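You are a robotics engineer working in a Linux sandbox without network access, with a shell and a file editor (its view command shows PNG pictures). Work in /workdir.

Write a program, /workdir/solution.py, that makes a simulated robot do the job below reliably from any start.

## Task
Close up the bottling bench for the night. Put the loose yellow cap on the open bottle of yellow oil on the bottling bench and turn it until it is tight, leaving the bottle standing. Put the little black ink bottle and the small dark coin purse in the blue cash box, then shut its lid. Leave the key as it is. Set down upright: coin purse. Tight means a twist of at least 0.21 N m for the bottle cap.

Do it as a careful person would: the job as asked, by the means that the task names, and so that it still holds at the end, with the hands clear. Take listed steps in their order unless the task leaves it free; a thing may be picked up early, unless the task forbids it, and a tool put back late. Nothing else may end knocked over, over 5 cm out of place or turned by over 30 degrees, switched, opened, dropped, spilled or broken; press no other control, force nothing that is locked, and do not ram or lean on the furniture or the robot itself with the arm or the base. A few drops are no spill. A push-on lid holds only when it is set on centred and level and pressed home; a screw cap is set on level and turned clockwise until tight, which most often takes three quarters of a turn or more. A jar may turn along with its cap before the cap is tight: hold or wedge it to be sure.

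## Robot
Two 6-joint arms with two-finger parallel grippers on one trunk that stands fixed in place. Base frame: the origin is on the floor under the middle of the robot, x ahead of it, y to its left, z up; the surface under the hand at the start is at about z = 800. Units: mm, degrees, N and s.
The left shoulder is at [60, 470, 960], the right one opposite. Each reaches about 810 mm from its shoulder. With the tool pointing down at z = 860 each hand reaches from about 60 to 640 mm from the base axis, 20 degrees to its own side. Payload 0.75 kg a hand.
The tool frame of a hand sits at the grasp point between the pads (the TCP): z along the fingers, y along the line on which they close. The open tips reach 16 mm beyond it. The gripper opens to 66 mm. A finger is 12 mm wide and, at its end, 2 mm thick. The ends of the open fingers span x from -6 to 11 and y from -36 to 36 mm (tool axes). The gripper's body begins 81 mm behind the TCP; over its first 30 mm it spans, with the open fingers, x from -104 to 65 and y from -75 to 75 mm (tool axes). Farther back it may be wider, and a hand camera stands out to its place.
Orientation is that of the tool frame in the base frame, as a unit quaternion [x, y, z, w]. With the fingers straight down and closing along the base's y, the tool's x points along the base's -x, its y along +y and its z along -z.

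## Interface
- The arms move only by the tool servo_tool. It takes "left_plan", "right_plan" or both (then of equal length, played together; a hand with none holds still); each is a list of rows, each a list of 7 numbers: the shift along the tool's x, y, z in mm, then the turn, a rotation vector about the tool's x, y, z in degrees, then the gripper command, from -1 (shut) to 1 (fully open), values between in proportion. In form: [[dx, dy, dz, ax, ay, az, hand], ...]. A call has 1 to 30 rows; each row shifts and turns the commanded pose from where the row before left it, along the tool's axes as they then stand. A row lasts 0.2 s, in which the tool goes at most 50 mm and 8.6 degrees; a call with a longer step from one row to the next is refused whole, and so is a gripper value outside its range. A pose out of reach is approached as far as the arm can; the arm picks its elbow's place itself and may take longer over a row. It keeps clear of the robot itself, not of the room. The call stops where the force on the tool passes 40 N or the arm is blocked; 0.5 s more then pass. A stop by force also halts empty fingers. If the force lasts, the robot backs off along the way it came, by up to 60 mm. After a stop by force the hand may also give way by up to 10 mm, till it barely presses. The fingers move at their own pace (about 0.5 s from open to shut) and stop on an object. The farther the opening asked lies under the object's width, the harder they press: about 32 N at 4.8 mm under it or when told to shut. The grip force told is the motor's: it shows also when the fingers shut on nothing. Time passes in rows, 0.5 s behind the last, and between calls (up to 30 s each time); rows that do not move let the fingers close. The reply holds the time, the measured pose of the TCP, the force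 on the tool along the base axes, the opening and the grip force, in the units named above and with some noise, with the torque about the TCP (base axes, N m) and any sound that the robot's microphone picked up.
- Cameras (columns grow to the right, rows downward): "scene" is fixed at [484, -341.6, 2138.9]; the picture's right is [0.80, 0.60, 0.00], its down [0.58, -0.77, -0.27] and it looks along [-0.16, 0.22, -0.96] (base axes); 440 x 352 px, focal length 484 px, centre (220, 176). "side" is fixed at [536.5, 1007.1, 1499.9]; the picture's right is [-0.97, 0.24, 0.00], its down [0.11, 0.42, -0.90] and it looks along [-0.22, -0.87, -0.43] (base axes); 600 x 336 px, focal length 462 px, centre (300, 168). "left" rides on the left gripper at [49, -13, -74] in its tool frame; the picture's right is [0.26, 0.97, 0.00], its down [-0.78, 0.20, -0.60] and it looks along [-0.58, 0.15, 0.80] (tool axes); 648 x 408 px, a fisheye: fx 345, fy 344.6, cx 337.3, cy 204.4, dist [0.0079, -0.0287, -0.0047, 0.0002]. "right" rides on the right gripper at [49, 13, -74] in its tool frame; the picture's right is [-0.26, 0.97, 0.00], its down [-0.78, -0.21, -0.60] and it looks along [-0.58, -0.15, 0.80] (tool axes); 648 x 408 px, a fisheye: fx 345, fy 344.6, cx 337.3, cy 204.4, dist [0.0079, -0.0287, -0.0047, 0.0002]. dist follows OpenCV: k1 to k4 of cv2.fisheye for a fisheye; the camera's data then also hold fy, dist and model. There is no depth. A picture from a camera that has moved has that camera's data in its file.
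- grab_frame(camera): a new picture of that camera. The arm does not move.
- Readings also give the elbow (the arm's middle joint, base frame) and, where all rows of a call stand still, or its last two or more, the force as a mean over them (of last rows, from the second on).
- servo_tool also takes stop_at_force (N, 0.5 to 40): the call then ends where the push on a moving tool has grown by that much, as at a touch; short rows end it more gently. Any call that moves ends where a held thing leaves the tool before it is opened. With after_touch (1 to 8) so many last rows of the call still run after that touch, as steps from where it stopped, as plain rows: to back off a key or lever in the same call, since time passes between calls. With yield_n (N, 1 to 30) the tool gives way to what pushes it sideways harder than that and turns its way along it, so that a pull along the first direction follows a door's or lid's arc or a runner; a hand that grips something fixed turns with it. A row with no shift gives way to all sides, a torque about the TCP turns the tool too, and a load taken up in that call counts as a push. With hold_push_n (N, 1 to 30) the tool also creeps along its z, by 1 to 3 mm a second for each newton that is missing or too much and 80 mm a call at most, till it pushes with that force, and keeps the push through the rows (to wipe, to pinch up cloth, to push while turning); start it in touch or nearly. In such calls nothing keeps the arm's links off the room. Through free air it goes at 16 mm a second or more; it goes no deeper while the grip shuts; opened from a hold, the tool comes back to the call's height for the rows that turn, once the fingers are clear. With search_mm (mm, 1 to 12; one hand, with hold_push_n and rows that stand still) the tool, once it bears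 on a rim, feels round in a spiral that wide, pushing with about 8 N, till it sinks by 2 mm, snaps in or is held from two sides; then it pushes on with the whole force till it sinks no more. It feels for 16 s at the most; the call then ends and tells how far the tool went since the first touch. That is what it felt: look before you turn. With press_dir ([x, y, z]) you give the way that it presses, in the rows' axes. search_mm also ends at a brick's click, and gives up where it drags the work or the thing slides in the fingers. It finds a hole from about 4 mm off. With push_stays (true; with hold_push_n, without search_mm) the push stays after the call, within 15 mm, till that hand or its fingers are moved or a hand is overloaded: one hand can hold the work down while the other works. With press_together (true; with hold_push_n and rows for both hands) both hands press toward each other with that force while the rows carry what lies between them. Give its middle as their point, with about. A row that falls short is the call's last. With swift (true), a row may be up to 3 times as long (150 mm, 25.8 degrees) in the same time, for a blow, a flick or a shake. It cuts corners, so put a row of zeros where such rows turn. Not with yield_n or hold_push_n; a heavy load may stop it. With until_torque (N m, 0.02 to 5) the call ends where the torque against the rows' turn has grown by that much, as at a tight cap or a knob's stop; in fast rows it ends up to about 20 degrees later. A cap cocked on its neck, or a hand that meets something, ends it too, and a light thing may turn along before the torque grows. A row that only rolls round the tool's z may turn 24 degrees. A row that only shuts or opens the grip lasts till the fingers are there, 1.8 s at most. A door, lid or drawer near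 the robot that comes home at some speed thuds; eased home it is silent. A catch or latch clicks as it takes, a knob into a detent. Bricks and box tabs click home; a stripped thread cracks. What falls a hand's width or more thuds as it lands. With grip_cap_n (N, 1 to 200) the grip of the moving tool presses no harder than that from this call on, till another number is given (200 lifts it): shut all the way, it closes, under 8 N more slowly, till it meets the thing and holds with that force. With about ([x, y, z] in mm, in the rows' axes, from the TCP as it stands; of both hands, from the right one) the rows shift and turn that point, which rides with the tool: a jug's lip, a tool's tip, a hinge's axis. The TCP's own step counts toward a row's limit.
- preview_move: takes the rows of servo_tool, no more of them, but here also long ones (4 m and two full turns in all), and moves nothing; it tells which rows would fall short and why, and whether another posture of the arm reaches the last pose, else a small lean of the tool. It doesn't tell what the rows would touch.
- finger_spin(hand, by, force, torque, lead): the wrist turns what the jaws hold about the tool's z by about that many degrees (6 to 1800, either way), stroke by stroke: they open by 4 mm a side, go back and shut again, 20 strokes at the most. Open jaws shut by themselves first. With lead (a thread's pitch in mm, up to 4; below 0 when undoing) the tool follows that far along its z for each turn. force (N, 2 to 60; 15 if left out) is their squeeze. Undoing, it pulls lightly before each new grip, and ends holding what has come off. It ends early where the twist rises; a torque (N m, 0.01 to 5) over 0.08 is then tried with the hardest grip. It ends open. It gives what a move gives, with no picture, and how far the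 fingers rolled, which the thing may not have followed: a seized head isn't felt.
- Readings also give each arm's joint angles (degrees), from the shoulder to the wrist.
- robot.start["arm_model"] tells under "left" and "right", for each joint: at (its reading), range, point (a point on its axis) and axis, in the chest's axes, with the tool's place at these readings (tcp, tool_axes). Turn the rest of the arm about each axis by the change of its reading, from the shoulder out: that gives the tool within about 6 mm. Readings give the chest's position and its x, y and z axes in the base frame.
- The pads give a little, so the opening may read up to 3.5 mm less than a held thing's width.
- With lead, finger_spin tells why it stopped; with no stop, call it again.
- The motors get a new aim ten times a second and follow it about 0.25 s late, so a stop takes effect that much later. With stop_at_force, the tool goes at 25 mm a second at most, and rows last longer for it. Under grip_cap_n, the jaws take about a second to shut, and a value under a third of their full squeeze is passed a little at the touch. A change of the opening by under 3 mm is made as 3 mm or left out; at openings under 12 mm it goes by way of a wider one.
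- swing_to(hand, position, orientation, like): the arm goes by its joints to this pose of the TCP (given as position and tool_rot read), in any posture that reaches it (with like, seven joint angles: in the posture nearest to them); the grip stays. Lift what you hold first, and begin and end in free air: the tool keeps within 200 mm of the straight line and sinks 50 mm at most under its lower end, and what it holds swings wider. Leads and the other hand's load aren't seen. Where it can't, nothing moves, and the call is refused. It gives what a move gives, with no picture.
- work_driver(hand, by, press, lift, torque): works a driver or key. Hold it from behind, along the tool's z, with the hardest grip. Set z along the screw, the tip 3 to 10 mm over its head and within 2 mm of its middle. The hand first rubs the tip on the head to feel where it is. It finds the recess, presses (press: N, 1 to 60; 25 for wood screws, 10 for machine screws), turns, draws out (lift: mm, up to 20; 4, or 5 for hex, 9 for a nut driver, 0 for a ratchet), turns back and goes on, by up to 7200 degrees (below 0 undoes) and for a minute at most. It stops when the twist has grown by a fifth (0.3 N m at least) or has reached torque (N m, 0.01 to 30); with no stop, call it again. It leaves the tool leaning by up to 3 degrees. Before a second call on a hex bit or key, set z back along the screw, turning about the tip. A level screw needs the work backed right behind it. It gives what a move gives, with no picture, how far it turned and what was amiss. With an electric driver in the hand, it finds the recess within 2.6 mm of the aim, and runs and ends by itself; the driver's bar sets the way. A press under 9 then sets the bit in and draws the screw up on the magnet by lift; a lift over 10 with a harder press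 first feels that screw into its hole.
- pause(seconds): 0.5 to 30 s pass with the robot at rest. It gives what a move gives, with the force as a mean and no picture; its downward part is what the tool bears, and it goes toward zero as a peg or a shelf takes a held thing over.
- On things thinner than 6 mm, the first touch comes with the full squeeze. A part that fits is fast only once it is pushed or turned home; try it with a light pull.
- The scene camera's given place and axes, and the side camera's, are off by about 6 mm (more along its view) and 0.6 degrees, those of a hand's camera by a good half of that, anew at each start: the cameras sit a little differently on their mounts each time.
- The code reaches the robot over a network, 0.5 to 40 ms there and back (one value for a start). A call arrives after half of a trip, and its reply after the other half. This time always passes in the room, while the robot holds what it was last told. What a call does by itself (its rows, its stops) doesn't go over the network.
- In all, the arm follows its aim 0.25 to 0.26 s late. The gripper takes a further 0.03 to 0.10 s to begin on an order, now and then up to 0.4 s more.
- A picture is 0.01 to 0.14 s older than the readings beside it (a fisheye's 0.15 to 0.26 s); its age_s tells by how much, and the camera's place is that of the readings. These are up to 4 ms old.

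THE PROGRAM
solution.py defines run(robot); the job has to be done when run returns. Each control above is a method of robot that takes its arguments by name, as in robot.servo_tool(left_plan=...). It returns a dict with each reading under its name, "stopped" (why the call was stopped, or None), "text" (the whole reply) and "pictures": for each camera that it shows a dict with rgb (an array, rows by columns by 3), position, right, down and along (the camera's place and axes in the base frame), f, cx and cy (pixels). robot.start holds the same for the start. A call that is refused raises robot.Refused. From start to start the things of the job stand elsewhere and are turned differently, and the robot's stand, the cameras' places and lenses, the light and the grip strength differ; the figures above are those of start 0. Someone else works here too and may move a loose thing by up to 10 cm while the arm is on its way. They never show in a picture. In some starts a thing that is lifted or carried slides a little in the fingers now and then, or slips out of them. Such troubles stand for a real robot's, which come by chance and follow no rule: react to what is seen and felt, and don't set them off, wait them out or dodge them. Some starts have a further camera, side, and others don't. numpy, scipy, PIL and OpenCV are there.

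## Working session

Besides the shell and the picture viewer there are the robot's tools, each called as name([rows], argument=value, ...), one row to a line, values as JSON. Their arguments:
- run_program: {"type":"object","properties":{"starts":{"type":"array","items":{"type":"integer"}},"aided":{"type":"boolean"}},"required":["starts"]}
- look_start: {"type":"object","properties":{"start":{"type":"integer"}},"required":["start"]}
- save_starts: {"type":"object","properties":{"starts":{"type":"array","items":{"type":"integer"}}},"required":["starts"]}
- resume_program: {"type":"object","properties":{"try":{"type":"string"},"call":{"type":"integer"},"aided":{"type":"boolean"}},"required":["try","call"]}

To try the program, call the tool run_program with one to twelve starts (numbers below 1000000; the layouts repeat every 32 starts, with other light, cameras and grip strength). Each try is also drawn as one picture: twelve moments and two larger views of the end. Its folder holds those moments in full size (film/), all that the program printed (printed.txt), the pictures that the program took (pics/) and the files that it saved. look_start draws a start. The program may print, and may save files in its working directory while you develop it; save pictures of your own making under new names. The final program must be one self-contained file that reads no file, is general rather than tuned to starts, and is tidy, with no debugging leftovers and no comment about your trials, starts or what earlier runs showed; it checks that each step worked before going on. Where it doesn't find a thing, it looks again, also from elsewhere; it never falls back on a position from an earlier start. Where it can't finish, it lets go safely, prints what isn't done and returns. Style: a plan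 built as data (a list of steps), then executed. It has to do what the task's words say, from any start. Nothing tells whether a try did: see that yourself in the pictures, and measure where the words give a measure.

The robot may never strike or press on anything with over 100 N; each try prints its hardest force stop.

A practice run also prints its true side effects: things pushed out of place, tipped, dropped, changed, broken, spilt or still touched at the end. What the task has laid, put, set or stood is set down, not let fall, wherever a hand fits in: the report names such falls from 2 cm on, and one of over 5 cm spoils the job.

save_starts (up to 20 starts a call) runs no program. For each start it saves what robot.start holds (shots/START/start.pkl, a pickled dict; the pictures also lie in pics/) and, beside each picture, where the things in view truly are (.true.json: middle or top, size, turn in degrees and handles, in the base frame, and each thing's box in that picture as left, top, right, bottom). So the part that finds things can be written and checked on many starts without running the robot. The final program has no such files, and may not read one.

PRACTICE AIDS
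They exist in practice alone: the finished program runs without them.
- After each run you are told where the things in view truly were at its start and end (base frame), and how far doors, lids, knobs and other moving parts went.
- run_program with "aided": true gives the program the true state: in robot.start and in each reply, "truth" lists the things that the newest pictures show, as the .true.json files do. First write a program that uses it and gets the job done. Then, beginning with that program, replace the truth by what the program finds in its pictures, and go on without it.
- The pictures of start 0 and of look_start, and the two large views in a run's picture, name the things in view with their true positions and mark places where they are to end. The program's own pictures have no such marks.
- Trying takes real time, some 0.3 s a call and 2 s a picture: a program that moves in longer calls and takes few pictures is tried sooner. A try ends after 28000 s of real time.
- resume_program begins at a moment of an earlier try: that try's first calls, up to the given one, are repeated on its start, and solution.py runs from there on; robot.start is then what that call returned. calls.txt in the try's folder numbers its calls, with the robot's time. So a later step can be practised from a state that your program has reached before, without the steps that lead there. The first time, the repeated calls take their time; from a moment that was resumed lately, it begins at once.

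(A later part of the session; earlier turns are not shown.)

```bash
cd /workdir && cat parts/p4_outline.py
```

```text
# ---------------------------------------------------------------- things

def rings(*circles, count=40):
    """Points on level circles, each given as (radius, height)."""
    angles = np.linspace(0, 2 * np.pi, count, endpoint=False)
    return np.vstack([np.column_stack([r * np.cos(angles), r * np.sin(angles), np.full(count, z)]) for r, z in circles])


def rounded_box(low, high, radius):
    """Points on the corners of a box with rounded edges."""
    spokes = lattice([0, 1], [0, 1], [0, 1])[1:]
    middle, half = (np.array(high) + low) / 2, (np.array(high) - low) / 2
    corner = half - radius + radius * spokes / norm(spokes)[:, None]
    return np.vstack([middle + corner * signs for signs in lattice([-1, 1], [-1, 1], [-1, 1])])


def block(low, high, radius=0.0):
    """A solid to keep clear of, a box with its upright edges rounded: rows of middle, axes, half sizes and radius."""
    return np.vstack([(np.array(high) + low) / 2, np.eye(3), (np.array(high) - low) / 2, [radius, radius, 0]])


def column(radius, low, high):
    return block([-radius, -radius, low], [radius, radius, high], radius)


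def posed(solids, pose):
    solids = np.array(solids)
    solids[:, 0], solids[:, 1:4] = pose.outward(solids[:, 0]), pose.axes @ solids[:, 1:4]
    return list(solids)


def distances(points, solids):
    """Distance of each point from the nearest solid; negative inside."""
    solids = np.asarray(solids)
    beyond = abs((points - solids[:, :1]) @ solids[:, 1:4]) - solids[:, 4:5] + solids[:, 5:]

    def joined(first, second):
        return np.hypot(np.maximum(first, 0), np.maximum(second, 0)) + np.minimum(np.maximum(first, second), 0)

    return joined(joined(beyond[..., 0], beyond[..., 1]) - solids[:, 5:, 0], beyond[..., 2]).min(0)


class Thing:
    """A thing's shape about the middle of its foot, and its pose.

    Subclasses give the convex parts that show its colour and the solids to keep clear of.
    """

    name = colour = None
    period = 0          # turn about the vertical after which it looks the same; 0 if it is round
    state = 0.0         # a measure that changes its shape, where it has one
    falls = ()          # turns by which it can come to lie after a fall
    grip_span = 0.0     # how far along its x from the middle it may be gripped

    def __init__(self, pose=standing(0, 0, 0)):
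        self.pose = pose

    def at(self, pose=None, state=None):
        other = copy.copy(self)
        other.pose, other.state = pose or self.pose, self.state if state is None else state
        return other

    def varied(self, values, frame=np.eye(3)):
        """A copy shifted and turned about its middle, along a frame's axes, and with its state changed."""
        return self.at(self.pose.turned(frame @ values[3:6], self.middle()).shifted(frame @ values[:3]), self.state + values[6])

    def rested(self, height=BENCH_Z):
        return self.at(self.pose.shifted(UP * (height - np.vstack([self.pose.place, *self.parts()])[:, 2].min())))

    def lies(self):
        """Whether it is on its side."""
        return abs(tilt(self.pose.axes) - 90) < 45

    def middle(self):
        return self.pose.outward(self.shape()[0].mean(0))

    def parts(self):
        return [self.pose.outward(part) for part in self.shape()]

    def core(self, share):
        """Points inside, this share of the way from each part's middle to its surface."""
        return np.vstack([part.mean(0) + share * (part[::5] - part.mean(0)) for part in self.parts()])

    def solids(self):
        return posed(self.bulk(), self.pose)


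class Cap(Thing):
    name, colour, width, grip_heights = "bottle cap", "yellow", 31.0, (8.5, 8.5)
    falls = ([180, 0, 0], [90, 0, 0])
    SHAPE = [rings((15.5, 0.5), (15.6, 14.5))]

    def shape(self):
        return self.SHAPE

    def bulk(self):
        return [column(15.5, 0, 15)]


class Ink(Thing):
    name, colour, width, grip_heights = "ink bottle", "dark", 26.5, (19, 25)
    falls = ([90, 0, 0],)
    SHAPE = [rings((12.5, 0), (13, 26)), rings((8.7, 24), (8.7, 51))]

    def shape(self):
        return self.SHAPE

    def bulk(self):
        return [column(13.5, 0, 36), column(9, 36, 51)]


class Purse(Thing):
    name, colour, width, grip_heights, grip_span, period = "coin purse", "dark", 26.0, (30, 46), 18, 180
    falls = ([90, 0, 0],)
    SHAPE = [rounded_box([-34.4, -12.5, 0], [34.4, 12.5, 56.5], 9.5)]

    def shape(self):
        return self.SHAPE

    def bulk(self):
        return [block([-35, -13, 0], [35, 13, 65], 5)]


class Bottle(Thing):
    """The oil is what shows; the state is its depth."""

    name, colour, width, grip_heights, state = "oil bottle", "oil", 29.0, (218, 218), 153.0
    HEIGHT = 224.0

    def shape(self):
        return [rings((28, 4), (28, self.state))]

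    def bulk(self):
        return [column(31, 0, 185), column(22, 185, 200), column(15, 200, self.HEIGHT)]


class CappedBottle(Cap):
    """Another clear bottle, which shows only by its cap."""

    name, falls = "capped bottle", ()
    SHAPE = [Cap.SHAPE[0] + UP * 212.5]

    def bulk(self):
        return Bottle().bulk() + [column(16, 212, 228)]


class CashBox(Thing):
    """x runs along the hinge and y from the lock to the hinge; the state is the lid's angle."""

    name, colour, period, state = "cash box", "blue", 360, 80.0
    FLOOR, WIDE_OPEN = 4.0, 105.0
    BODY, LID = rounded_box([-125, -82, 0], [125, 82, 55], 1), rounded_box([-125, -170, 0], [125, -2, 29], 5)

    def hinge(self):
        """The lid's frame in that of the box."""
        return Pose(np.array([0.0, 86.0, 55.0]), rot([-self.state, 0, 0]))

    def holds(self, thing):
        return (abs(self.pose.inward(thing.middle())) < [122, 81, 55]).all()

    def shape(self):
        return [self.BODY, self.hinge().outward(self.LID)]

    def bulk(self):
        def walls(front, back, height):
            return ([block([-125, y, 0], [125, y + 3, height]) for y in (front, back - 3)]
                    + [block([x, front, 0], [x + 3, back, height]) for x in (-125, 122)])

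        lock_and_key, top = block([-18, -113, 20], [18, -70, 44]), block([-125, -171, 24], [125, 0, 29])
        hook, handle = block([-8, -168, -21], [8, -152, 24]), block([-50, -110, 29], [50, -60, 38])
        return walls(-84, 84, 55) + [lock_and_key] + posed(walls(-171, 0, 29) + [top, hook, handle], self.hinge())


# ---------------------------------------------------------------- finding things

def colour_mask(view, colour):
    red, blue, bright = view.red, view.blue, view.bright
    if colour == "yellow":
        return (blue < -0.4) & (red > 0.01) & (bright > -1.1)
    if colour == "oil":
        return (blue + 3 * red < -0.17) & (blue < -0.08) & (abs(red) < 0.13) & (bright > -0.9)
    if colour == "blue":
        return (view.cold > 0.12) & (blue > 0.35)
    return (bright < -0.72) & (blue - red < 0.5) & (red > -0.2)


def edge_image(view, colour):
    """An image whose values rise from a thing of this colour to what surrounds it."""
    red, green, blue = np.moveaxis(view.rgb, 2, 0)
    if colour == "yellow":
        return blue - 0.6 * red - 0.1 * green
    if colour == "oil":
        return 100 * np.clip(view.blue + 3 * view.red, -0.6, 0.05)
    if colour == "blue":
        return 1.2 * red - blue
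    return np.maximum(green, 2 * blue - red)


def trace_outline(view, parts):
    """Evenly spread spots on the visible outline of convex parts: two corner indices and a share each."""
    points, polygons = np.vstack(parts), [view.polygon(part) for part in parts]
    spacing = max(2.0, sum(cv2.arcLength(polygon, True) for polygon in polygons) / 160)
    spots, offset = [], 0
    for part, own in zip(parts, polygons):
        first = view.hull(part) + offset
        second, offset = np.roll(first, -1), offset + len(part)
        ends = np.r_[0, np.cumsum(norm(view.project(points[second]) - view.project(points[first])) + 1e-6)]
        where = np.interp(np.arange(spacing / 2, ends[-1], spacing), ends, np.arange(len(ends)))
        first, second, share = first[np.int32(where)], second[np.int32(where)], where % 1
        pixels = view.project(points[first] + (points[second] - points[first]) * share[:, None])
        spots += [spot for *spot, pixel in zip(first, second, share, pixels)
                  if all(cv2.pointPolygonTest(other, tuple(pixel), True) < -2 for other in polygons if other is not own)]
    return [np.array(each) for each in zip(*spots)]


def fit_outline(views, thing, spread, reaches, frame=np.eye(3)):
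    """The thing, varied within the spread till its outline lies on the pictures' edges.

    Edges are sought within each reach in turn. Also gives the share of the visible outline that found its edge.
    """
    basis = np.eye(7)[np.flatnonzero(spread)]
    values, support = np.zeros(len(basis)), 0.0
    images = [edge_image(view, thing.colour) for view in views]
    for reach in reaches:
        parts, sightings = thing.varied(values @ basis, frame).parts(), []
        points = np.vstack(parts)
        for view, image in zip(views, images):
            outline = trace_outline(view, parts)
            if not outline:
                continue
            first, second, share = outline
            tangents = points[second] - points[first]
            pixels, normals = edge_normals(view, points[first] + tangents * share[:, None], tangents)
            span = np.clip(round(reach * view.focal[0] / norm(points.mean(0) - view.place)), 2, 30)
            offsets, rises = find_edges(image, pixels, normals, span)
            found = pixels + normals * offsets[:, None]
            visible = view.is_free(pixels) & view.is_free(found - 2 * normals) & view.is_free(found + 2 * normals)
            weights = visible * np.clip((rises - 3) / 12, 0, 1) * 2 / max(span, 3)
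            sightings.append((view, first, second, share[:, None], found, normals * weights[:, None], visible))
        if not sightings:
            break

        def misfit(guess):
            moved = np.vstack(thing.varied(guess @ basis, frame).parts())
            return np.concatenate([((view.project(moved[a] + (moved[b] - moved[a]) * share) - found) * normals).sum(1)
                                   for view, a, b, share, found, normals, _ in sightings])

        values = robust_fit(misfit, values, basis @ spread, 1.2)[0]
        strong = np.concatenate([norm(sighting[5]) > 0 for sighting in sightings])
        support = (strong & (abs(misfit(values)) < 1)).sum() / max(sum(s[6].sum() for s in sightings), 10)
    return thing.varied(values @ basis, frame), support


def views_of(thing, views, others):
    """The pictures that show some of a thing, less what other things hide of it."""
    points, shown = np.vstack(thing.parts()), []
    for view in views:
        if view.is_free(view.project(points)).any():
            rays = np.linspace(points[::9], view.place, 60, endpoint=False)[1:].reshape(-1, 3)
            view = view.without([part for other in others if distances(rays, other.solids()).min() < 3
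                                 for part in other.parts()])
            shown += [view] if view.is_free(view.project(points)).mean() > 0.15 else []
    return shown


def likeness(views, thing):
    """Up to 1, by how far a thing is seen whole and its colour fills its outline and ends there."""
    contrasts, shares = [0.0], [0.15]
    for view in views:
        inside, coloured = view.silhouette(thing.parts()), colour_mask(view, thing.colour)
        margin = int(np.clip(np.sqrt(inside.sum()) / 4, 2, 12))
        around = cv2.dilate(inside, np.ones((2 * margin + 1,) * 2, np.uint8)) - inside
        filled, spilled = ((coloured * area * view.free).sum() / ((area * view.free).sum() + 3) for area in (inside, around))
        contrasts.append(filled - spilled)
        shares.append(view.is_free(view.project(np.vstack(thing.parts()))).mean())
    return np.average(contrasts, weights=shares) * max(shares)


def colour_spots(views, thing, near, radius, count):
    """Places within a radius where the pictures agree on a patch of a thing's colour and size."""
    size = np.sqrt(np.prod(np.ptp(np.vstack(thing.parts()), axis=0)[:2]))
    xs, ys = (np.arange(middle - radius, middle + radius, size / 8) for middle in near[:2])
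    grid = lattice(xs[(xs > 210) & (xs < 780)], ys, [thing.middle()[2]]).reshape(-1, len(ys), 3)
    votes, voters = 0.0, 1.0
    for view in views:
        seen = view.sample(np.dstack([colour_mask(view, thing.colour) * view.free, view.free]), grid)
        inner, outer = blur(seen, 2.2), blur(seen, 9)
        votes = votes + np.maximum(inner[..., 0] - inner[..., 1] * outer[..., 0] / (outer[..., 1] + 0.01), 0)
        voters = voters + inner[..., 1]
    votes = votes / voters ** 0.7
    peaks = (votes == cv2.dilate(votes, np.ones((9, 9), np.uint8))) & (votes > 0.05)
    return grid[peaks][np.argsort(-votes[peaks])[:count]]


def best_fill(views, thing, spot):
    """The place near a spot, and the turn, at which most of a thing shows its colour."""
    middle, size = thing.middle(), np.ptp(np.vstack(thing.parts()), axis=0)[:2].max()
    points = np.vstack([thing.core(0.5), thing.core(0.9)])
    period = 360 if thing.lies() else thing.period
    places = spot + lattice(*[np.linspace(-0.4, 0.4, 11) * size] * 2, [0])
    yaws = np.arange(0, max(period, 1), 10)
    trials = np.vstack([places[:, None] + (points - middle) @ rot(UP * yaw).T for yaw in yaws])
    fill = sum(view.sample(blur(np.float32(colour_mask(view, thing.colour) - 0.7) * view.free, 2), trials).sum(1)
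               for view in views)
    turn, place = divmod(fill.argmax(), len(places))
    return thing.at(thing.pose.turned(UP * yaws[turn], middle).shifted(places[place] - middle))


def refine(views, thing, others, reach):
    """Fit a resting thing to the pictures; also gives a score, near 1 if it is there and None if it is out of sight."""
    views = views_of(thing, views, others)
    if not views:
        return thing, None
    spread = [reach, reach, 0, 0, 0, 10 if thing.period or thing.lies() else 0, 10 if type(thing).state else 0]
    thing, support = fit_outline(views, thing, spread, np.geomspace(reach, 2, 4))
    return thing, support * likeness(views, thing)


def search(views, thing, others, near, radius):
    """The best match for a resting thing within a radius, and its score."""
    size = np.ptp(np.vstack(thing.parts()), axis=0)[:2].max()
    spots = colour_spots(views, thing, near, radius, 2 if size > 100 else 16)
    found = [refine(views, best_fill(views, thing, spot), others, 5 + size / 10) for spot in spots]
    taken = [solid for other in others for solid in other.solids()]
    found = [(each, score) for each, score in found if score and not (taken and distances(each.core(0.7), taken).min() < 0)]
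    return max(found + [(thing, 0.0)], key=lambda match: match[1])


def find_neck(view, guess):
    """The middle of a bottle's mouth seen from above: the point about which the picture is most ringed."""
    image = np.dstack([2 * view.blue, view.bright])
    spokes = rings(*[(radius, 0) for radius in np.arange(8, 17, 0.3)], count=72).reshape(-1, 72, 3)

    def ringed(centre):
        steps = np.tanh(np.diff(view.sample(image, centre + spokes), axis=0) / 0.04)
        return ((steps * view.sample(view.free, centre + spokes)[1:, :, None]).mean(1) ** 2).sum()

    for step in (0.7, 0.1):
        guess = max(guess + lattice(*[np.arange(-9, 10) * step] * 2, [0]), key=ringed)
    return guess, ringed(guess)
```

```bash
cd /workdir && cat parts/p5_arm.py
```

```text
# ---------------------------------------------------------------- arms

PINCH = np.array([2.5, 0.0, 10.0])      # the middle of the pads' ends, in the tool frame
WIDE_OPEN = 66.0
CUBE = lattice(*[[-1, 0, 1]] * 3)
MARGIN = 22.0                           # room kept around the arm in free moves
# Balls (x, y, z, radius) that hold one finger, y counted from its pad, and the rest of the hand.
FINGER_BALLS = np.array([[3, 2, 12, 5.5], [2, 5, 2, 8.5], [-5, 9, -13, 10], [6, 9, -13, 10], [-10, 14, -33, 13],
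                         [9, 14, -33, 13], [-10, 19, -58, 19], [10, 19, -58, 19]])
HAND_BALLS = np.array([[x, y, -96, 21] for x in (-14, 14) for y in (-58, -29, 0, 29, 58)]
                      + [[-85, 0, -110, 35], [-50, 0, -122, 25], [47, 0, -88, 28], [0, 0, -128, 38], [0, 0, -165, 33]])
# Balls on the forearm: share of the way from wrist to elbow, inward shift along the wrist's axis, radius.
FOREARM_BALLS = np.array([[share, 0, 30] for share in np.arange(0, 0.85, 0.08)] + [[0.27, 22, 28], [0.92, 0, 45]])


class Arm:
    """Moves one arm by its joint angles, clear of given solids, and knows what it holds."""

    def __init__(self, robot, side):
        self.robot, self.side, self.reply = robot, side, robot.start
        self.chain = Chain(robot.start, side)
        self.aim, self.opening = self.joints(), WIDE_OPEN
        self.play = np.zeros(6)     # where each joint stands in its band of friction, from -1 to 1
        self.held = None            # the thing in the fingers, posed in the tool's frame
        self.random = np.random.default_rng(0)

    def reading(self, name):
        return np.array(self.reply[f"{self.side}_{name}"], float)

    def read_pose(self):
        return Pose(self.reading("position"), Rotation.from_quat(self.reading("tool_rot")).as_matrix())

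    def joints(self):
        return self.chain.inverse(*self.read_pose())[0]

    def tool(self):
        return self.chain.true_tool(self.joints())

    def load(self):
        """The held thing, posed in the room."""
        return self.held.at(self.tool() @ self.held.pose)

    def heading(self, point):
        return bearing(point - self.chain.shoulder)

    def look(self):
        view = View(self.robot.grab_frame(camera=self.side)["pictures"][self.side])
        view.ride_on(self.chain, self.read_pose(), self.reading("grip_width"))
        return view

    def balls(self, joints, held, opening):
        """Centres and radii of balls that hold the arm and its load at these true joint angles; the hand's come first."""
        position, axes, joint_axes, points = self.chain.forward(joints)
        balls = [HAND_BALLS] + [(FINGER_BALLS + [0, opening / 2, 0, 0]) * [1, side, 1, 1] for side in (-1, 1)]
        if held:
            middle, *_, half, _ = held.bulk()[0]
            centres = held.pose.outward(middle + CUBE * (half - half.min()))
            balls.append(np.column_stack([centres, np.full(len(centres), half.min())]))
        balls = np.vstack(balls)
        centres = np.vstack([position + balls[:, :3] @ axes.T, (points[1] + 2 * points[2]) / 3,
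                             points[4] + FOREARM_BALLS[:, :2] @ [points[2] - points[4], -np.sign(points[0, 1]) * joint_axes[4]]])
        return centres + self.chain.error[Chain.BASE], np.r_[balls[:, 3], 45, FOREARM_BALLS[:, 2]]

    def clearance(self, joints, solids, held, opening):
        """Least distance of the arm and its load from the solids, and of the hand's body from the bench."""
        centres, radii = self.balls(joints, held, opening)
        return min((distances(centres, solids) - radii).min(), (centres[:, 2] - radii)[:len(HAND_BALLS)].min() - BENCH_Z - 10)

    def reach(self, pose):
        """The true joint angles for a pose, and how far it lies within the arm's reach and limits."""
        joints, spare = self.chain.inverse(pose.place - self.chain.error[Chain.BASE], pose.axes)
        motors = joints - self.chain.error[Chain.OFFSET]
        slack = min(*(motors - self.chain.limits[:, 0]), *(self.chain.limits[:, 1] - motors), motors[2] - 20, motors[4] - 12)
        return joints, min(2 * (spare - 4), 3 * (slack - 3))

    def room(self, pose, solids, held=None, opening=0.0):
        """The lesser of reach and clearance at a pose."""
        joints, spare = self.reach(pose)
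        return min(spare, self.clearance(joints, solids, held, opening))

    def span(self, first, last):
        """A measure in mm of the way between two sets of joint angles."""
        marks = [Pose(*self.chain.forward(joints)[:2]).outward([[0, 0, 30], [-110, 0, -110], [0, 0, -200]])
                 for joints in (first, last)]
        return norm(marks[0] - marks[1]).mean() + 0.5 * abs(first - last).max()

    def route(self, goal, solids):
        """A short, clear way from the present true joint angles to the goal's, with up to two stops between."""
        nodes, opening = [self.reach(self.tool())[0], goal], self.reading("grip_width")
        solids = np.array(solids + [block([200, -900, 0], [1000, 900, BENCH_Z + 15])])

        def tool(joints):
            return Pose(*self.chain.forward(joints)[:2])

        ends = [(tool(node).place, self.clearance(node, solids, self.held, opening)) for node in nodes]

        def is_clear(joints):
            place = tool(joints).place
            needed = min(MARGIN, *(room - 3 + 0.1 * norm(place - end) for end, room in ends))
            return self.clearance(joints, solids, self.held, opening) >= needed

        @functools.lru_cache(None)
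        def length(edge):
            return self.span(*(nodes[k] for k in edge)) + 20

        @functools.lru_cache(None)
        def is_open(edge):
            return all(map(is_clear, self.random.permutation(np.linspace(*(nodes[k] for k in edge), int(length(edge) / 8)))))

        for batch in range(10):
            firsts = [k for k in range(2, len(nodes)) if is_open((0, k))]
            lasts = [k for k in range(2, len(nodes)) if is_open((k, 1))]
            ways = [(0, 1)] + [tuple(dict.fromkeys((0, first, last, 1))) for first in firsts for last in lasts]
            for edges in sorted((list(zip(way, way[1:])) for way in ways), key=lambda edges: sum(map(length, edges))):
                if all(map(is_open, edges)):
                    return [(nodes[first], nodes[last]) for first, last in edges]
            for _ in range(150):
                share, size = np.clip(self.random.uniform(-0.4, 1.4), 0, 1), self.random.uniform(0.1, 1 + 0.15 * batch)
                pose = tool(nodes[0] + share * (goal - nodes[0]))
                outward = towards(self.heading(pose.place) - 90) * self.random.uniform(-10, 60)
                pose = pose.turned(size * (outward + self.random.normal(0, 12, 3)), pose.place)
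                joints, spare = self.reach(pose.shifted(size * self.random.normal(150 * UP, 70)))
                if spare > 5 and tool(joints).place[0] > 230 and is_clear(joints):
                    nodes.append(joints)
        raise Failed(f"the {self.side} arm has no clear way")

    def follow(self, path):
        """Send the motors' aim through these joint angles, one a row, and come to rest."""
        path = [*path, path[-1]]
        for first in range(0, len(path), 30):
            aims, joints = [self.aim] + path[first:first + 30], self.joints()
            poses = [Pose(*self.chain.forward(aim)[:2]) for aim in aims]
            steps = [before.inverse() @ after for before, after in zip(poses, poses[1:])]
            rows = [np.r_[step.place, rotvec(step.axes), 2 * self.opening / WIDE_OPEN - 1].tolist() for step in steps]
            try:
                self.reply, self.aim = self.robot.servo_tool(**{f"{self.side}_plan": rows}), aims[-1]
            except self.robot.Refused as refusal:
                raise Failed(str(refusal)) from refusal
            moved = self.joints() - joints
            strain = (aims[-1] - aims[0] - moved) / self.chain.softness(joints)[1]
            self.play = np.clip(self.play + strain + 2 * (moved - np.clip(moved, -0.25, 0.25)), -1, 1)
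            if self.reply["stopped"]:
                self.aim = self.joints()
                raise Failed(self.reply["stopped"])
            if self.held and self.reading("grip_width") < 0.4 * self.held.width:
                lost, self.held = self.held, None
                raise Failed(f"the {lost.name} has left the fingers")

    def sweep(self, goal, pace=1.0):
        """Go straight to these joint angles, starting and ending softly."""
        way = np.linspace(self.joints(), goal, 9)
        poses = [Pose(*self.chain.forward(joints)[:2]) for joints in way]
        rows = 8 * max(max(norm(after.place - before.place) / 46, norm(rotvec(before.axes.T @ after.axes)) / 8)
                       for before, after in zip(poses, poses[1:])) / pace
        times = np.linspace(0, 1, int(rows) + 5)[1:-1]
        speeds = np.minimum(np.minimum(times, 1 - times) * (len(times) + 1) / 3, 1)
        sense = np.tanh((goal - way[0]) / 0.3)
        first, last = (joints + sag + sense * friction for joints in way[::8] for sag, friction in [self.chain.softness(joints)])
        self.follow([(self.aim + first) / 2, *(first + np.outer(np.cumsum(speeds) / speeds.sum(), last - first))])

    def step(self, goal):
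        """Shift each motor's aim by what its joint lacks to these angles, and by most of its play if it turns back."""
        lack = np.clip(goal - self.joints(), -8, 8)
        slack = (np.sign(lack) - self.play) * self.chain.softness(goal)[1] * np.clip(abs(lack) - 0.1, 0, 0.8)
        self.ease_to(self.aim + slack + lack, self.aim + slack)

    def ease_to(self, aim, first=None):
        """Bring the motors' aim a short way, through a first one if given."""
        first = self.aim if first is None else first
        self.follow(np.linspace(first, aim, 3 + int(abs(aim - first) @ [1, 1, 0.7, 0.5, 0.5, 0.5] / 4))[1:])

    def move_to(self, pose, solids):
        """Go to a pose around the solids: in sweeps where there is room, else in small steps."""
        goal, spare = self.reach(pose)
        if spare < 0:
            raise Failed(f"the {self.side} arm does not reach {np.round(pose.place)}")
        opening = self.reading("grip_width")
        for first, last in self.route(goal, solids):
            way = np.linspace(first, last, int(self.span(first, last) / 8) + 2)[1:]
            for tight, run in itertools.groupby(way, lambda joints: self.clearance(joints, solids, self.held, opening) < 16):
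                motors = [joints - self.chain.offsets(joints) for joints in run]
                for angles in motors if tight else []:
                    self.step(angles)
                if not tight:
                    self.sweep(motors[-1], 0.6 if self.held else 1.0)

    def nudge(self, pose):
        """One step toward a pose; gives what the tool then lacks to it."""
        self.step(self.chain.motor_angles(*pose))
        return pose.place - self.tool().place

    def settle(self, pose, within):
        """Work against the joints' friction till the tool is this near a pose."""
        gap = pose.place - self.tool().place
        for _ in range(12):
            if norm(gap * [1, 1, 0.5]) > within:
                gap = self.nudge(pose)
        if norm(gap) > within + 4:
            raise Failed(f"the {self.side} hand stays {norm(gap):.0f} mm off its aim")

    def glide(self, goal, step=7.0):
        """Go along a line in steps, each of which makes up for what the last one lacked."""
        start = self.tool()
        count = int(max(norm(goal.place - start.place) / step, norm(rotvec(start.axes.T @ goal.axes)) / 4)) + 1
        for share in np.linspace(0, 1, count + 1)[1:]:
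            if norm(self.nudge(start.toward(goal, share))) > step + 9:
                raise Failed(f"something holds the {self.side} hand back")

    def lower(self, pose, depth):
        """Go down through a pose till the tool is borne or this far below it; gives its height over the pose."""
        free_aim = self.aim
        for height in np.arange(self.tool().place[2] - pose.place[2] - 1.5, -depth - 1, -1.5):
            before = self.tool().place[2]
            if -self.nudge(pose.shifted(UP * height))[2] > (5.5 if height < 3 else 8):
                break
            if self.tool().place[2] < before - 0.6:
                free_aim = self.aim
        height = self.tool().place[2] - pose.place[2]
        self.ease_to(free_aim)
        return height

    def push(self, force, gain):
        """The change of aim that goes this share of the way to pressing straight down with a force."""
        axes, points = self.chain.forward(self.joints())[2:]
        torques = np.cross(axes, points[4] - points) @ (self.reading("ft_force") - UP * force) / 1000
        return gain * torques * [1 / 2.5, 1 / 2.3, 1 / 3.2, 0, 0, 0]

    def grip(self, opening):
        self.opening = min(opening, WIDE_OPEN)
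        self.follow([self.aim])
```

```bash
cd /workdir && sed -n 1,250p parts/p6_job.py
```

```text
# ---------------------------------------------------------------- the job

HOVER = 45.0            # how far over a grasp the hand begins and ends
OVER_MOUTH = 14.0       # how far over the bottle the cap begins to be lowered slowly
SPARE_OPENING = 14.0    # how much wider than a thing the fingers are opened
LEAST_ROOM = 5.0        # clearance under which a grasp is not tried
FOUND = 0.38            # score from which a search counts as a find
# Where the left hand looks over the bench from, as x, y, z and yaw; the right hand's round is the mirror image.
ROUND = [(270, 430, 1150, 0), (350, 300, 1110, 40), (470, 320, 1110, 0), (420, 400, 1110, -70), (350, 300, 1110, -70),
         (330, 220, 1130, -10), (260, 160, 1130, 15), (255, 290, 1140, -35)]
PARK = (250, 500, 1160, 0)

# Where a thing may be put: a function from values to its pose, their bounds, and one from its pose to rooms and a cost.
Target = namedtuple("Target", "pose bounds rate")


def optimise(rate, bounds, failure):
    """The values within bounds for which rate, which gives a list of rooms and a cost, is best."""
    def penalty(values):
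        rooms, cost = rate(values)
        return (np.maximum(MARGIN - np.array(rooms), 0) ** 2).sum() / 15 + cost

    for seed in range(3):
        values = differential_evolution(penalty, bounds, strategy="rand1bin", maxiter=12 * len(bounds), popsize=8, tol=0, atol=0.1,
                                        mutation=(0.3, 0.8), seed=seed, polish=False).x
        if min(rate(values)[0]) >= LEAST_ROOM:
            return values
    raise Failed(failure)


class Things(dict):
    """The things whose places are known, by kind."""

    def __missing__(self, kind):
        raise Failed(f"the {kind.name} is not to be seen")


class Job:
    """The robot, what it knows of the bench, and the steps of the job."""

    def __init__(self, robot):
        self.robot, self.arms = robot, [Arm(robot, "right"), Arm(robot, "left")]
        self.map, self.things, self.bottle_home, self.in_doubt = None, Things(), None, False

    # ---- looking

    def holder(self, kind):
        return next((arm for arm in self.arms if type(arm.held) is kind), None)

    def arm_for(self, kind):
        return self.holder(kind) or min(self.arms, key=lambda arm: norm(self.things[kind].middle() - arm.chain.shoulder))

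    def others(self, *kinds):
        return [thing for kind, thing in self.things.items() if kind not in kinds and not self.holder(kind)]

    def solids(self, *without):
        platform = block([-300, -900, 0], [195, 900, BENCH_Z + 45])
        return [platform] + [solid for thing in self.others(*without) for solid in thing.solids()]

    def visit(self, arm, x, y, z, yaw):
        side = np.sign(arm.chain.shoulder[1])
        arm.move_to(hand_pose(np.array([x, side * y, z]), side * yaw), self.solids())

    def park(self, but=None):
        for arm in self.arms:
            if arm is not but and norm(abs(arm.tool().place) - PARK[:3]) > 40:
                self.visit(arm, *PARK)

    def scene(self):
        self.park()
        view = View(self.robot.grab_frame(camera="scene")["pictures"]["scene"])
        if self.map:
            view.place, view.axes = self.map.scene.place, self.map.scene.axes
        return view

    def round(self, arm):
        """Pictures from a round over the bench, whose stops differ a little each time."""
        views = []
        arm.grip(0 if arm.held else WIDE_OPEN)
        for stop in ROUND:
            self.visit(arm, *(stop + arm.random.uniform([-15, -5, 0, -15], [5, 15, 10, 15])))
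            views.append(arm.look().without(arm.load().parts() if arm.held else []))
        self.park()
        return views

    def find(self, views, kind):
        """Look for a thing where it was, then over the whole bench, standing or fallen; forget it if it is nowhere."""
        known, box = self.things.pop(kind, None), self.things.get(CashBox)
        thing, score = refine(views, known, self.others(), 8) if known else (None, 0)
        for fall in ([0, 0, 0], *kind.falls):
            if (score or 0) < FOUND:
                thing, score = search(views, kind(Pose(np.zeros(3), rot(fall))).rested(), self.others(), np.array([450, 0]), 650)
        if score >= FOUND:
            self.things[kind] = thing.rested(BENCH_Z + box.FLOOR) if box and box.holds(thing) else thing
        elif known and box and box.holds(known) and box.state < 45:
            self.things[kind] = known

    def look_around(self):
        """Find all things anew, and calibrate the arms on the way if that is still to do."""
        views = [self.scene()]
        bench = self.map or BenchMap(views[0], [arm.chain for arm in self.arms])
        for arm in self.arms:
            views += self.round(arm)
            if not self.map and not bench.calibrate(views[-len(ROUND):]):
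                for each in self.arms:
                    each.chain.error[:] = 0
                raise Failed(f"the {arm.side} hand's pictures of the bench do not agree")
        self.map = bench
        for kind in (CashBox, Bottle, Cap, CappedBottle, Purse, Ink):
            if not self.holder(kind):
                self.find(views, kind)

    def confirm(self, kind, *views):
        """A thing's place as pictures show it, which has to be close to where it was."""
        known = self.things[kind]
        thing, score = refine(views, known, self.others(kind), 8)
        if not score or score < 0.15 or norm(thing.pose.place - known.pose.place) > 12:
            raise Failed(f"the {kind.name} is not seen where it should be")
        return thing

    def measure_load(self, arm):
        """See how the held thing sits in the fingers."""
        view, tool = arm.look(), arm.tool()
        thing, support = fit_outline([view], arm.load(), [4, 0.7, 4, 0.5, 6, 0.5, 0], (8, 5, 3, 1.5, 1), tool.axes)
        if support > 0.45:
            arm.held = thing.at(tool.inverse() @ thing.pose)
        return view

    # ---- places and grasps

    def in_box(self, kind, reserved=None):
        """The cash box's floor as a target, less some balls that are to stay free."""
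        box = self.things[CashBox]

        def rate(pose):
            return [] if reserved is None else [(distances(reserved[0], kind(pose).solids()) - reserved[1]).min()], 0.0

        return Target(lambda x, y, yaw: box.pose @ standing(x, y, box.FLOOR, yaw), [(-105, 105), (-65, 50), (-200, 200)], rate)

    def on_neck(self):
        """The place just over the bottle's mouth as a target for the cap."""
        above = self.things[Bottle].pose.outward(UP * (Bottle.HEIGHT + OVER_MOUTH))
        return Target(lambda yaw: standing(*above, yaw), [(-200, 200)], lambda pose: ([], 0.0))

    def on_bench(self, kind, near, more_rooms=lambda pose: []):
        """Bare wood near a point as a target."""
        bare = self.map.bare_wood(self.things[kind].pose.place)

        def rate(pose):
            return [bare(pose.place) - 20, *more_rooms(pose)], 0.1 * norm((pose.place - near)[:2])

        return Target(lambda x, y, yaw: standing(x, y, yaw=yaw), [(250, 650), (-600, 600), (-200, 200)], rate)

    def aside(self, kind):
        """Free bench in easy reach as a target."""
        return self.on_bench(kind, self.arm_for(kind).chain.shoulder * [1, 0.85, 1] + [340, 0, 0])

    @staticmethod
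    def rate_placing(arm, held, target, values, solids):
        goal = target.pose(*values)
        (rooms, cost), tool = target.rate(goal), goal @ held.pose.inverse()
        return rooms + [arm.room(tool.shifted(UP * lift), solids, held, held.width + SPARE_OPENING) for lift in (0, HOVER)], cost

    def plan_placing(self, arm, target):
        """The best pose for the held thing within a target."""
        solids = np.array(self.solids())
        return target.pose(*optimise(lambda values: self.rate_placing(arm, arm.held, target, values, solids),
                                     target.bounds, f"no room to put the {arm.held.name} down"))

    def plan_grasp(self, kind, target):
        """A tool pose in a thing's frame that leaves room both where it is and within a target, and its pose there."""
        arm, thing, solids = self.arm_for(kind), self.things[kind], np.array(self.solids(kind))
        heading, lies = arm.heading(thing.middle()), thing.lies()

        def tool(turn, lean, along, height):
            yaw = bearing(thing.pose.axes[:, 2 * lies]) + 180 * (turn > 0) if thing.period or lies else heading + turn
            return hand_pose(thing.pose.outward([along, 0, height]), yaw, lean, PINCH)

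        def rate(values):
            pose = tool(*values[:4])
            rooms, cost = self.rate_placing(arm, thing.at(pose.inverse() @ thing.pose), target, values[4:], solids)
            rooms += [arm.room(pose.shifted(UP * lift), solids, None, thing.width + SPARE_OPENING) for lift in (0, HOVER)]
            return rooms, cost + abs(values[1:4]) @ [0.1, 0.3, 0.1]

        bounds = [(-170, 170), (-45, 55), (-thing.grip_span, thing.grip_span), thing.grip_heights] + target.bounds
        values = optimise(rate, bounds, f"no room to take the {thing.name}")
        return thing.pose.inverse() @ tool(*values[:4]), target.pose(*values[4:])

    # ---- handling

    def pick(self, kind, target, lift=HOVER):
        """Take a thing in a way that suits a target, looking twice on the way down; gives the arm that holds it."""
        arm = self.arm_for(kind)
        if arm.held:
            return arm
        grasp = self.plan_grasp(kind, target)[0]
        self.park(but=arm)
        arm.grip(kind.width + SPARE_OPENING)
        arm.move_to((self.things[kind].pose @ grasp).shifted(UP * HOVER), self.solids())
        view = arm.look()
        self.map.learn(view)
        pose = self.confirm(kind, view).pose @ grasp
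        arm.settle(pose.shifted(UP * HOVER), 4)
        arm.glide(pose.shifted(UP * 6))
        arm.glide(pose, 3.5)
        thing = self.confirm(kind, arm.look())
        arm.settle(thing.pose @ grasp, 1.2)
        arm.grip(0)
        width = arm.reading("grip_width")
        if abs(width + 1.5 - thing.width) > 6:
            raise Failed(f"the fingers shut to {width:.0f} mm, so not on the {thing.name}")
        held = thing.at(arm.tool().inverse() @ thing.pose)
        arm.held = held.at(held.pose.shifted([0, -held.pose.outward(grasp.outward(PINCH))[1], 0]))
        arm.glide(arm.tool().shifted(UP * lift))
        return arm

    def carry(self, arm, target):
        """Bring the held thing over its best place within a target; gives its pose there."""
        self.measure_load(arm)
        goal = self.plan_placing(arm, target)
        arm.move_to((goal @ arm.held.pose.inverse()).shifted(UP * HOVER), self.solids())
        return goal

    def let_go(self, arm):
        thing, arm.held = arm.load(), None
        self.things[type(thing)] = thing
        above = arm.tool().shifted(UP * HOVER)
        arm.grip(thing.width + SPARE_OPENING)
        arm.glide(above, 5)

    def set_down(self, arm, goal):
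        """Lower the held thing till it stands, let go, and see that it is there."""
        kind, pose = type(arm.held), goal @ arm.held.pose.inverse()
        arm.glide(pose.shifted(UP * 12))
        height = arm.lower(pose, 10)
        if height > 10:
            raise Failed(f"the {kind.name} was held up {height:.0f} mm over its place")
        self.let_go(arm)
        self.things[kind] = self.things[kind].at(goal)
        self.things[kind] = self.confirm(kind, arm.look())

    def move(self, kind, target):
        arm = self.pick(kind, target)
        goal = self.carry(arm, target)
        self.measure_load(arm)
        self.set_down(arm, goal)

    def shift_bottle(self, near, more_rooms):
        """Take the bottle by its top, and bring it close over the bench to a place near a point."""
        start, solids = self.things[Bottle].pose.place, self.solids(Bottle)
```

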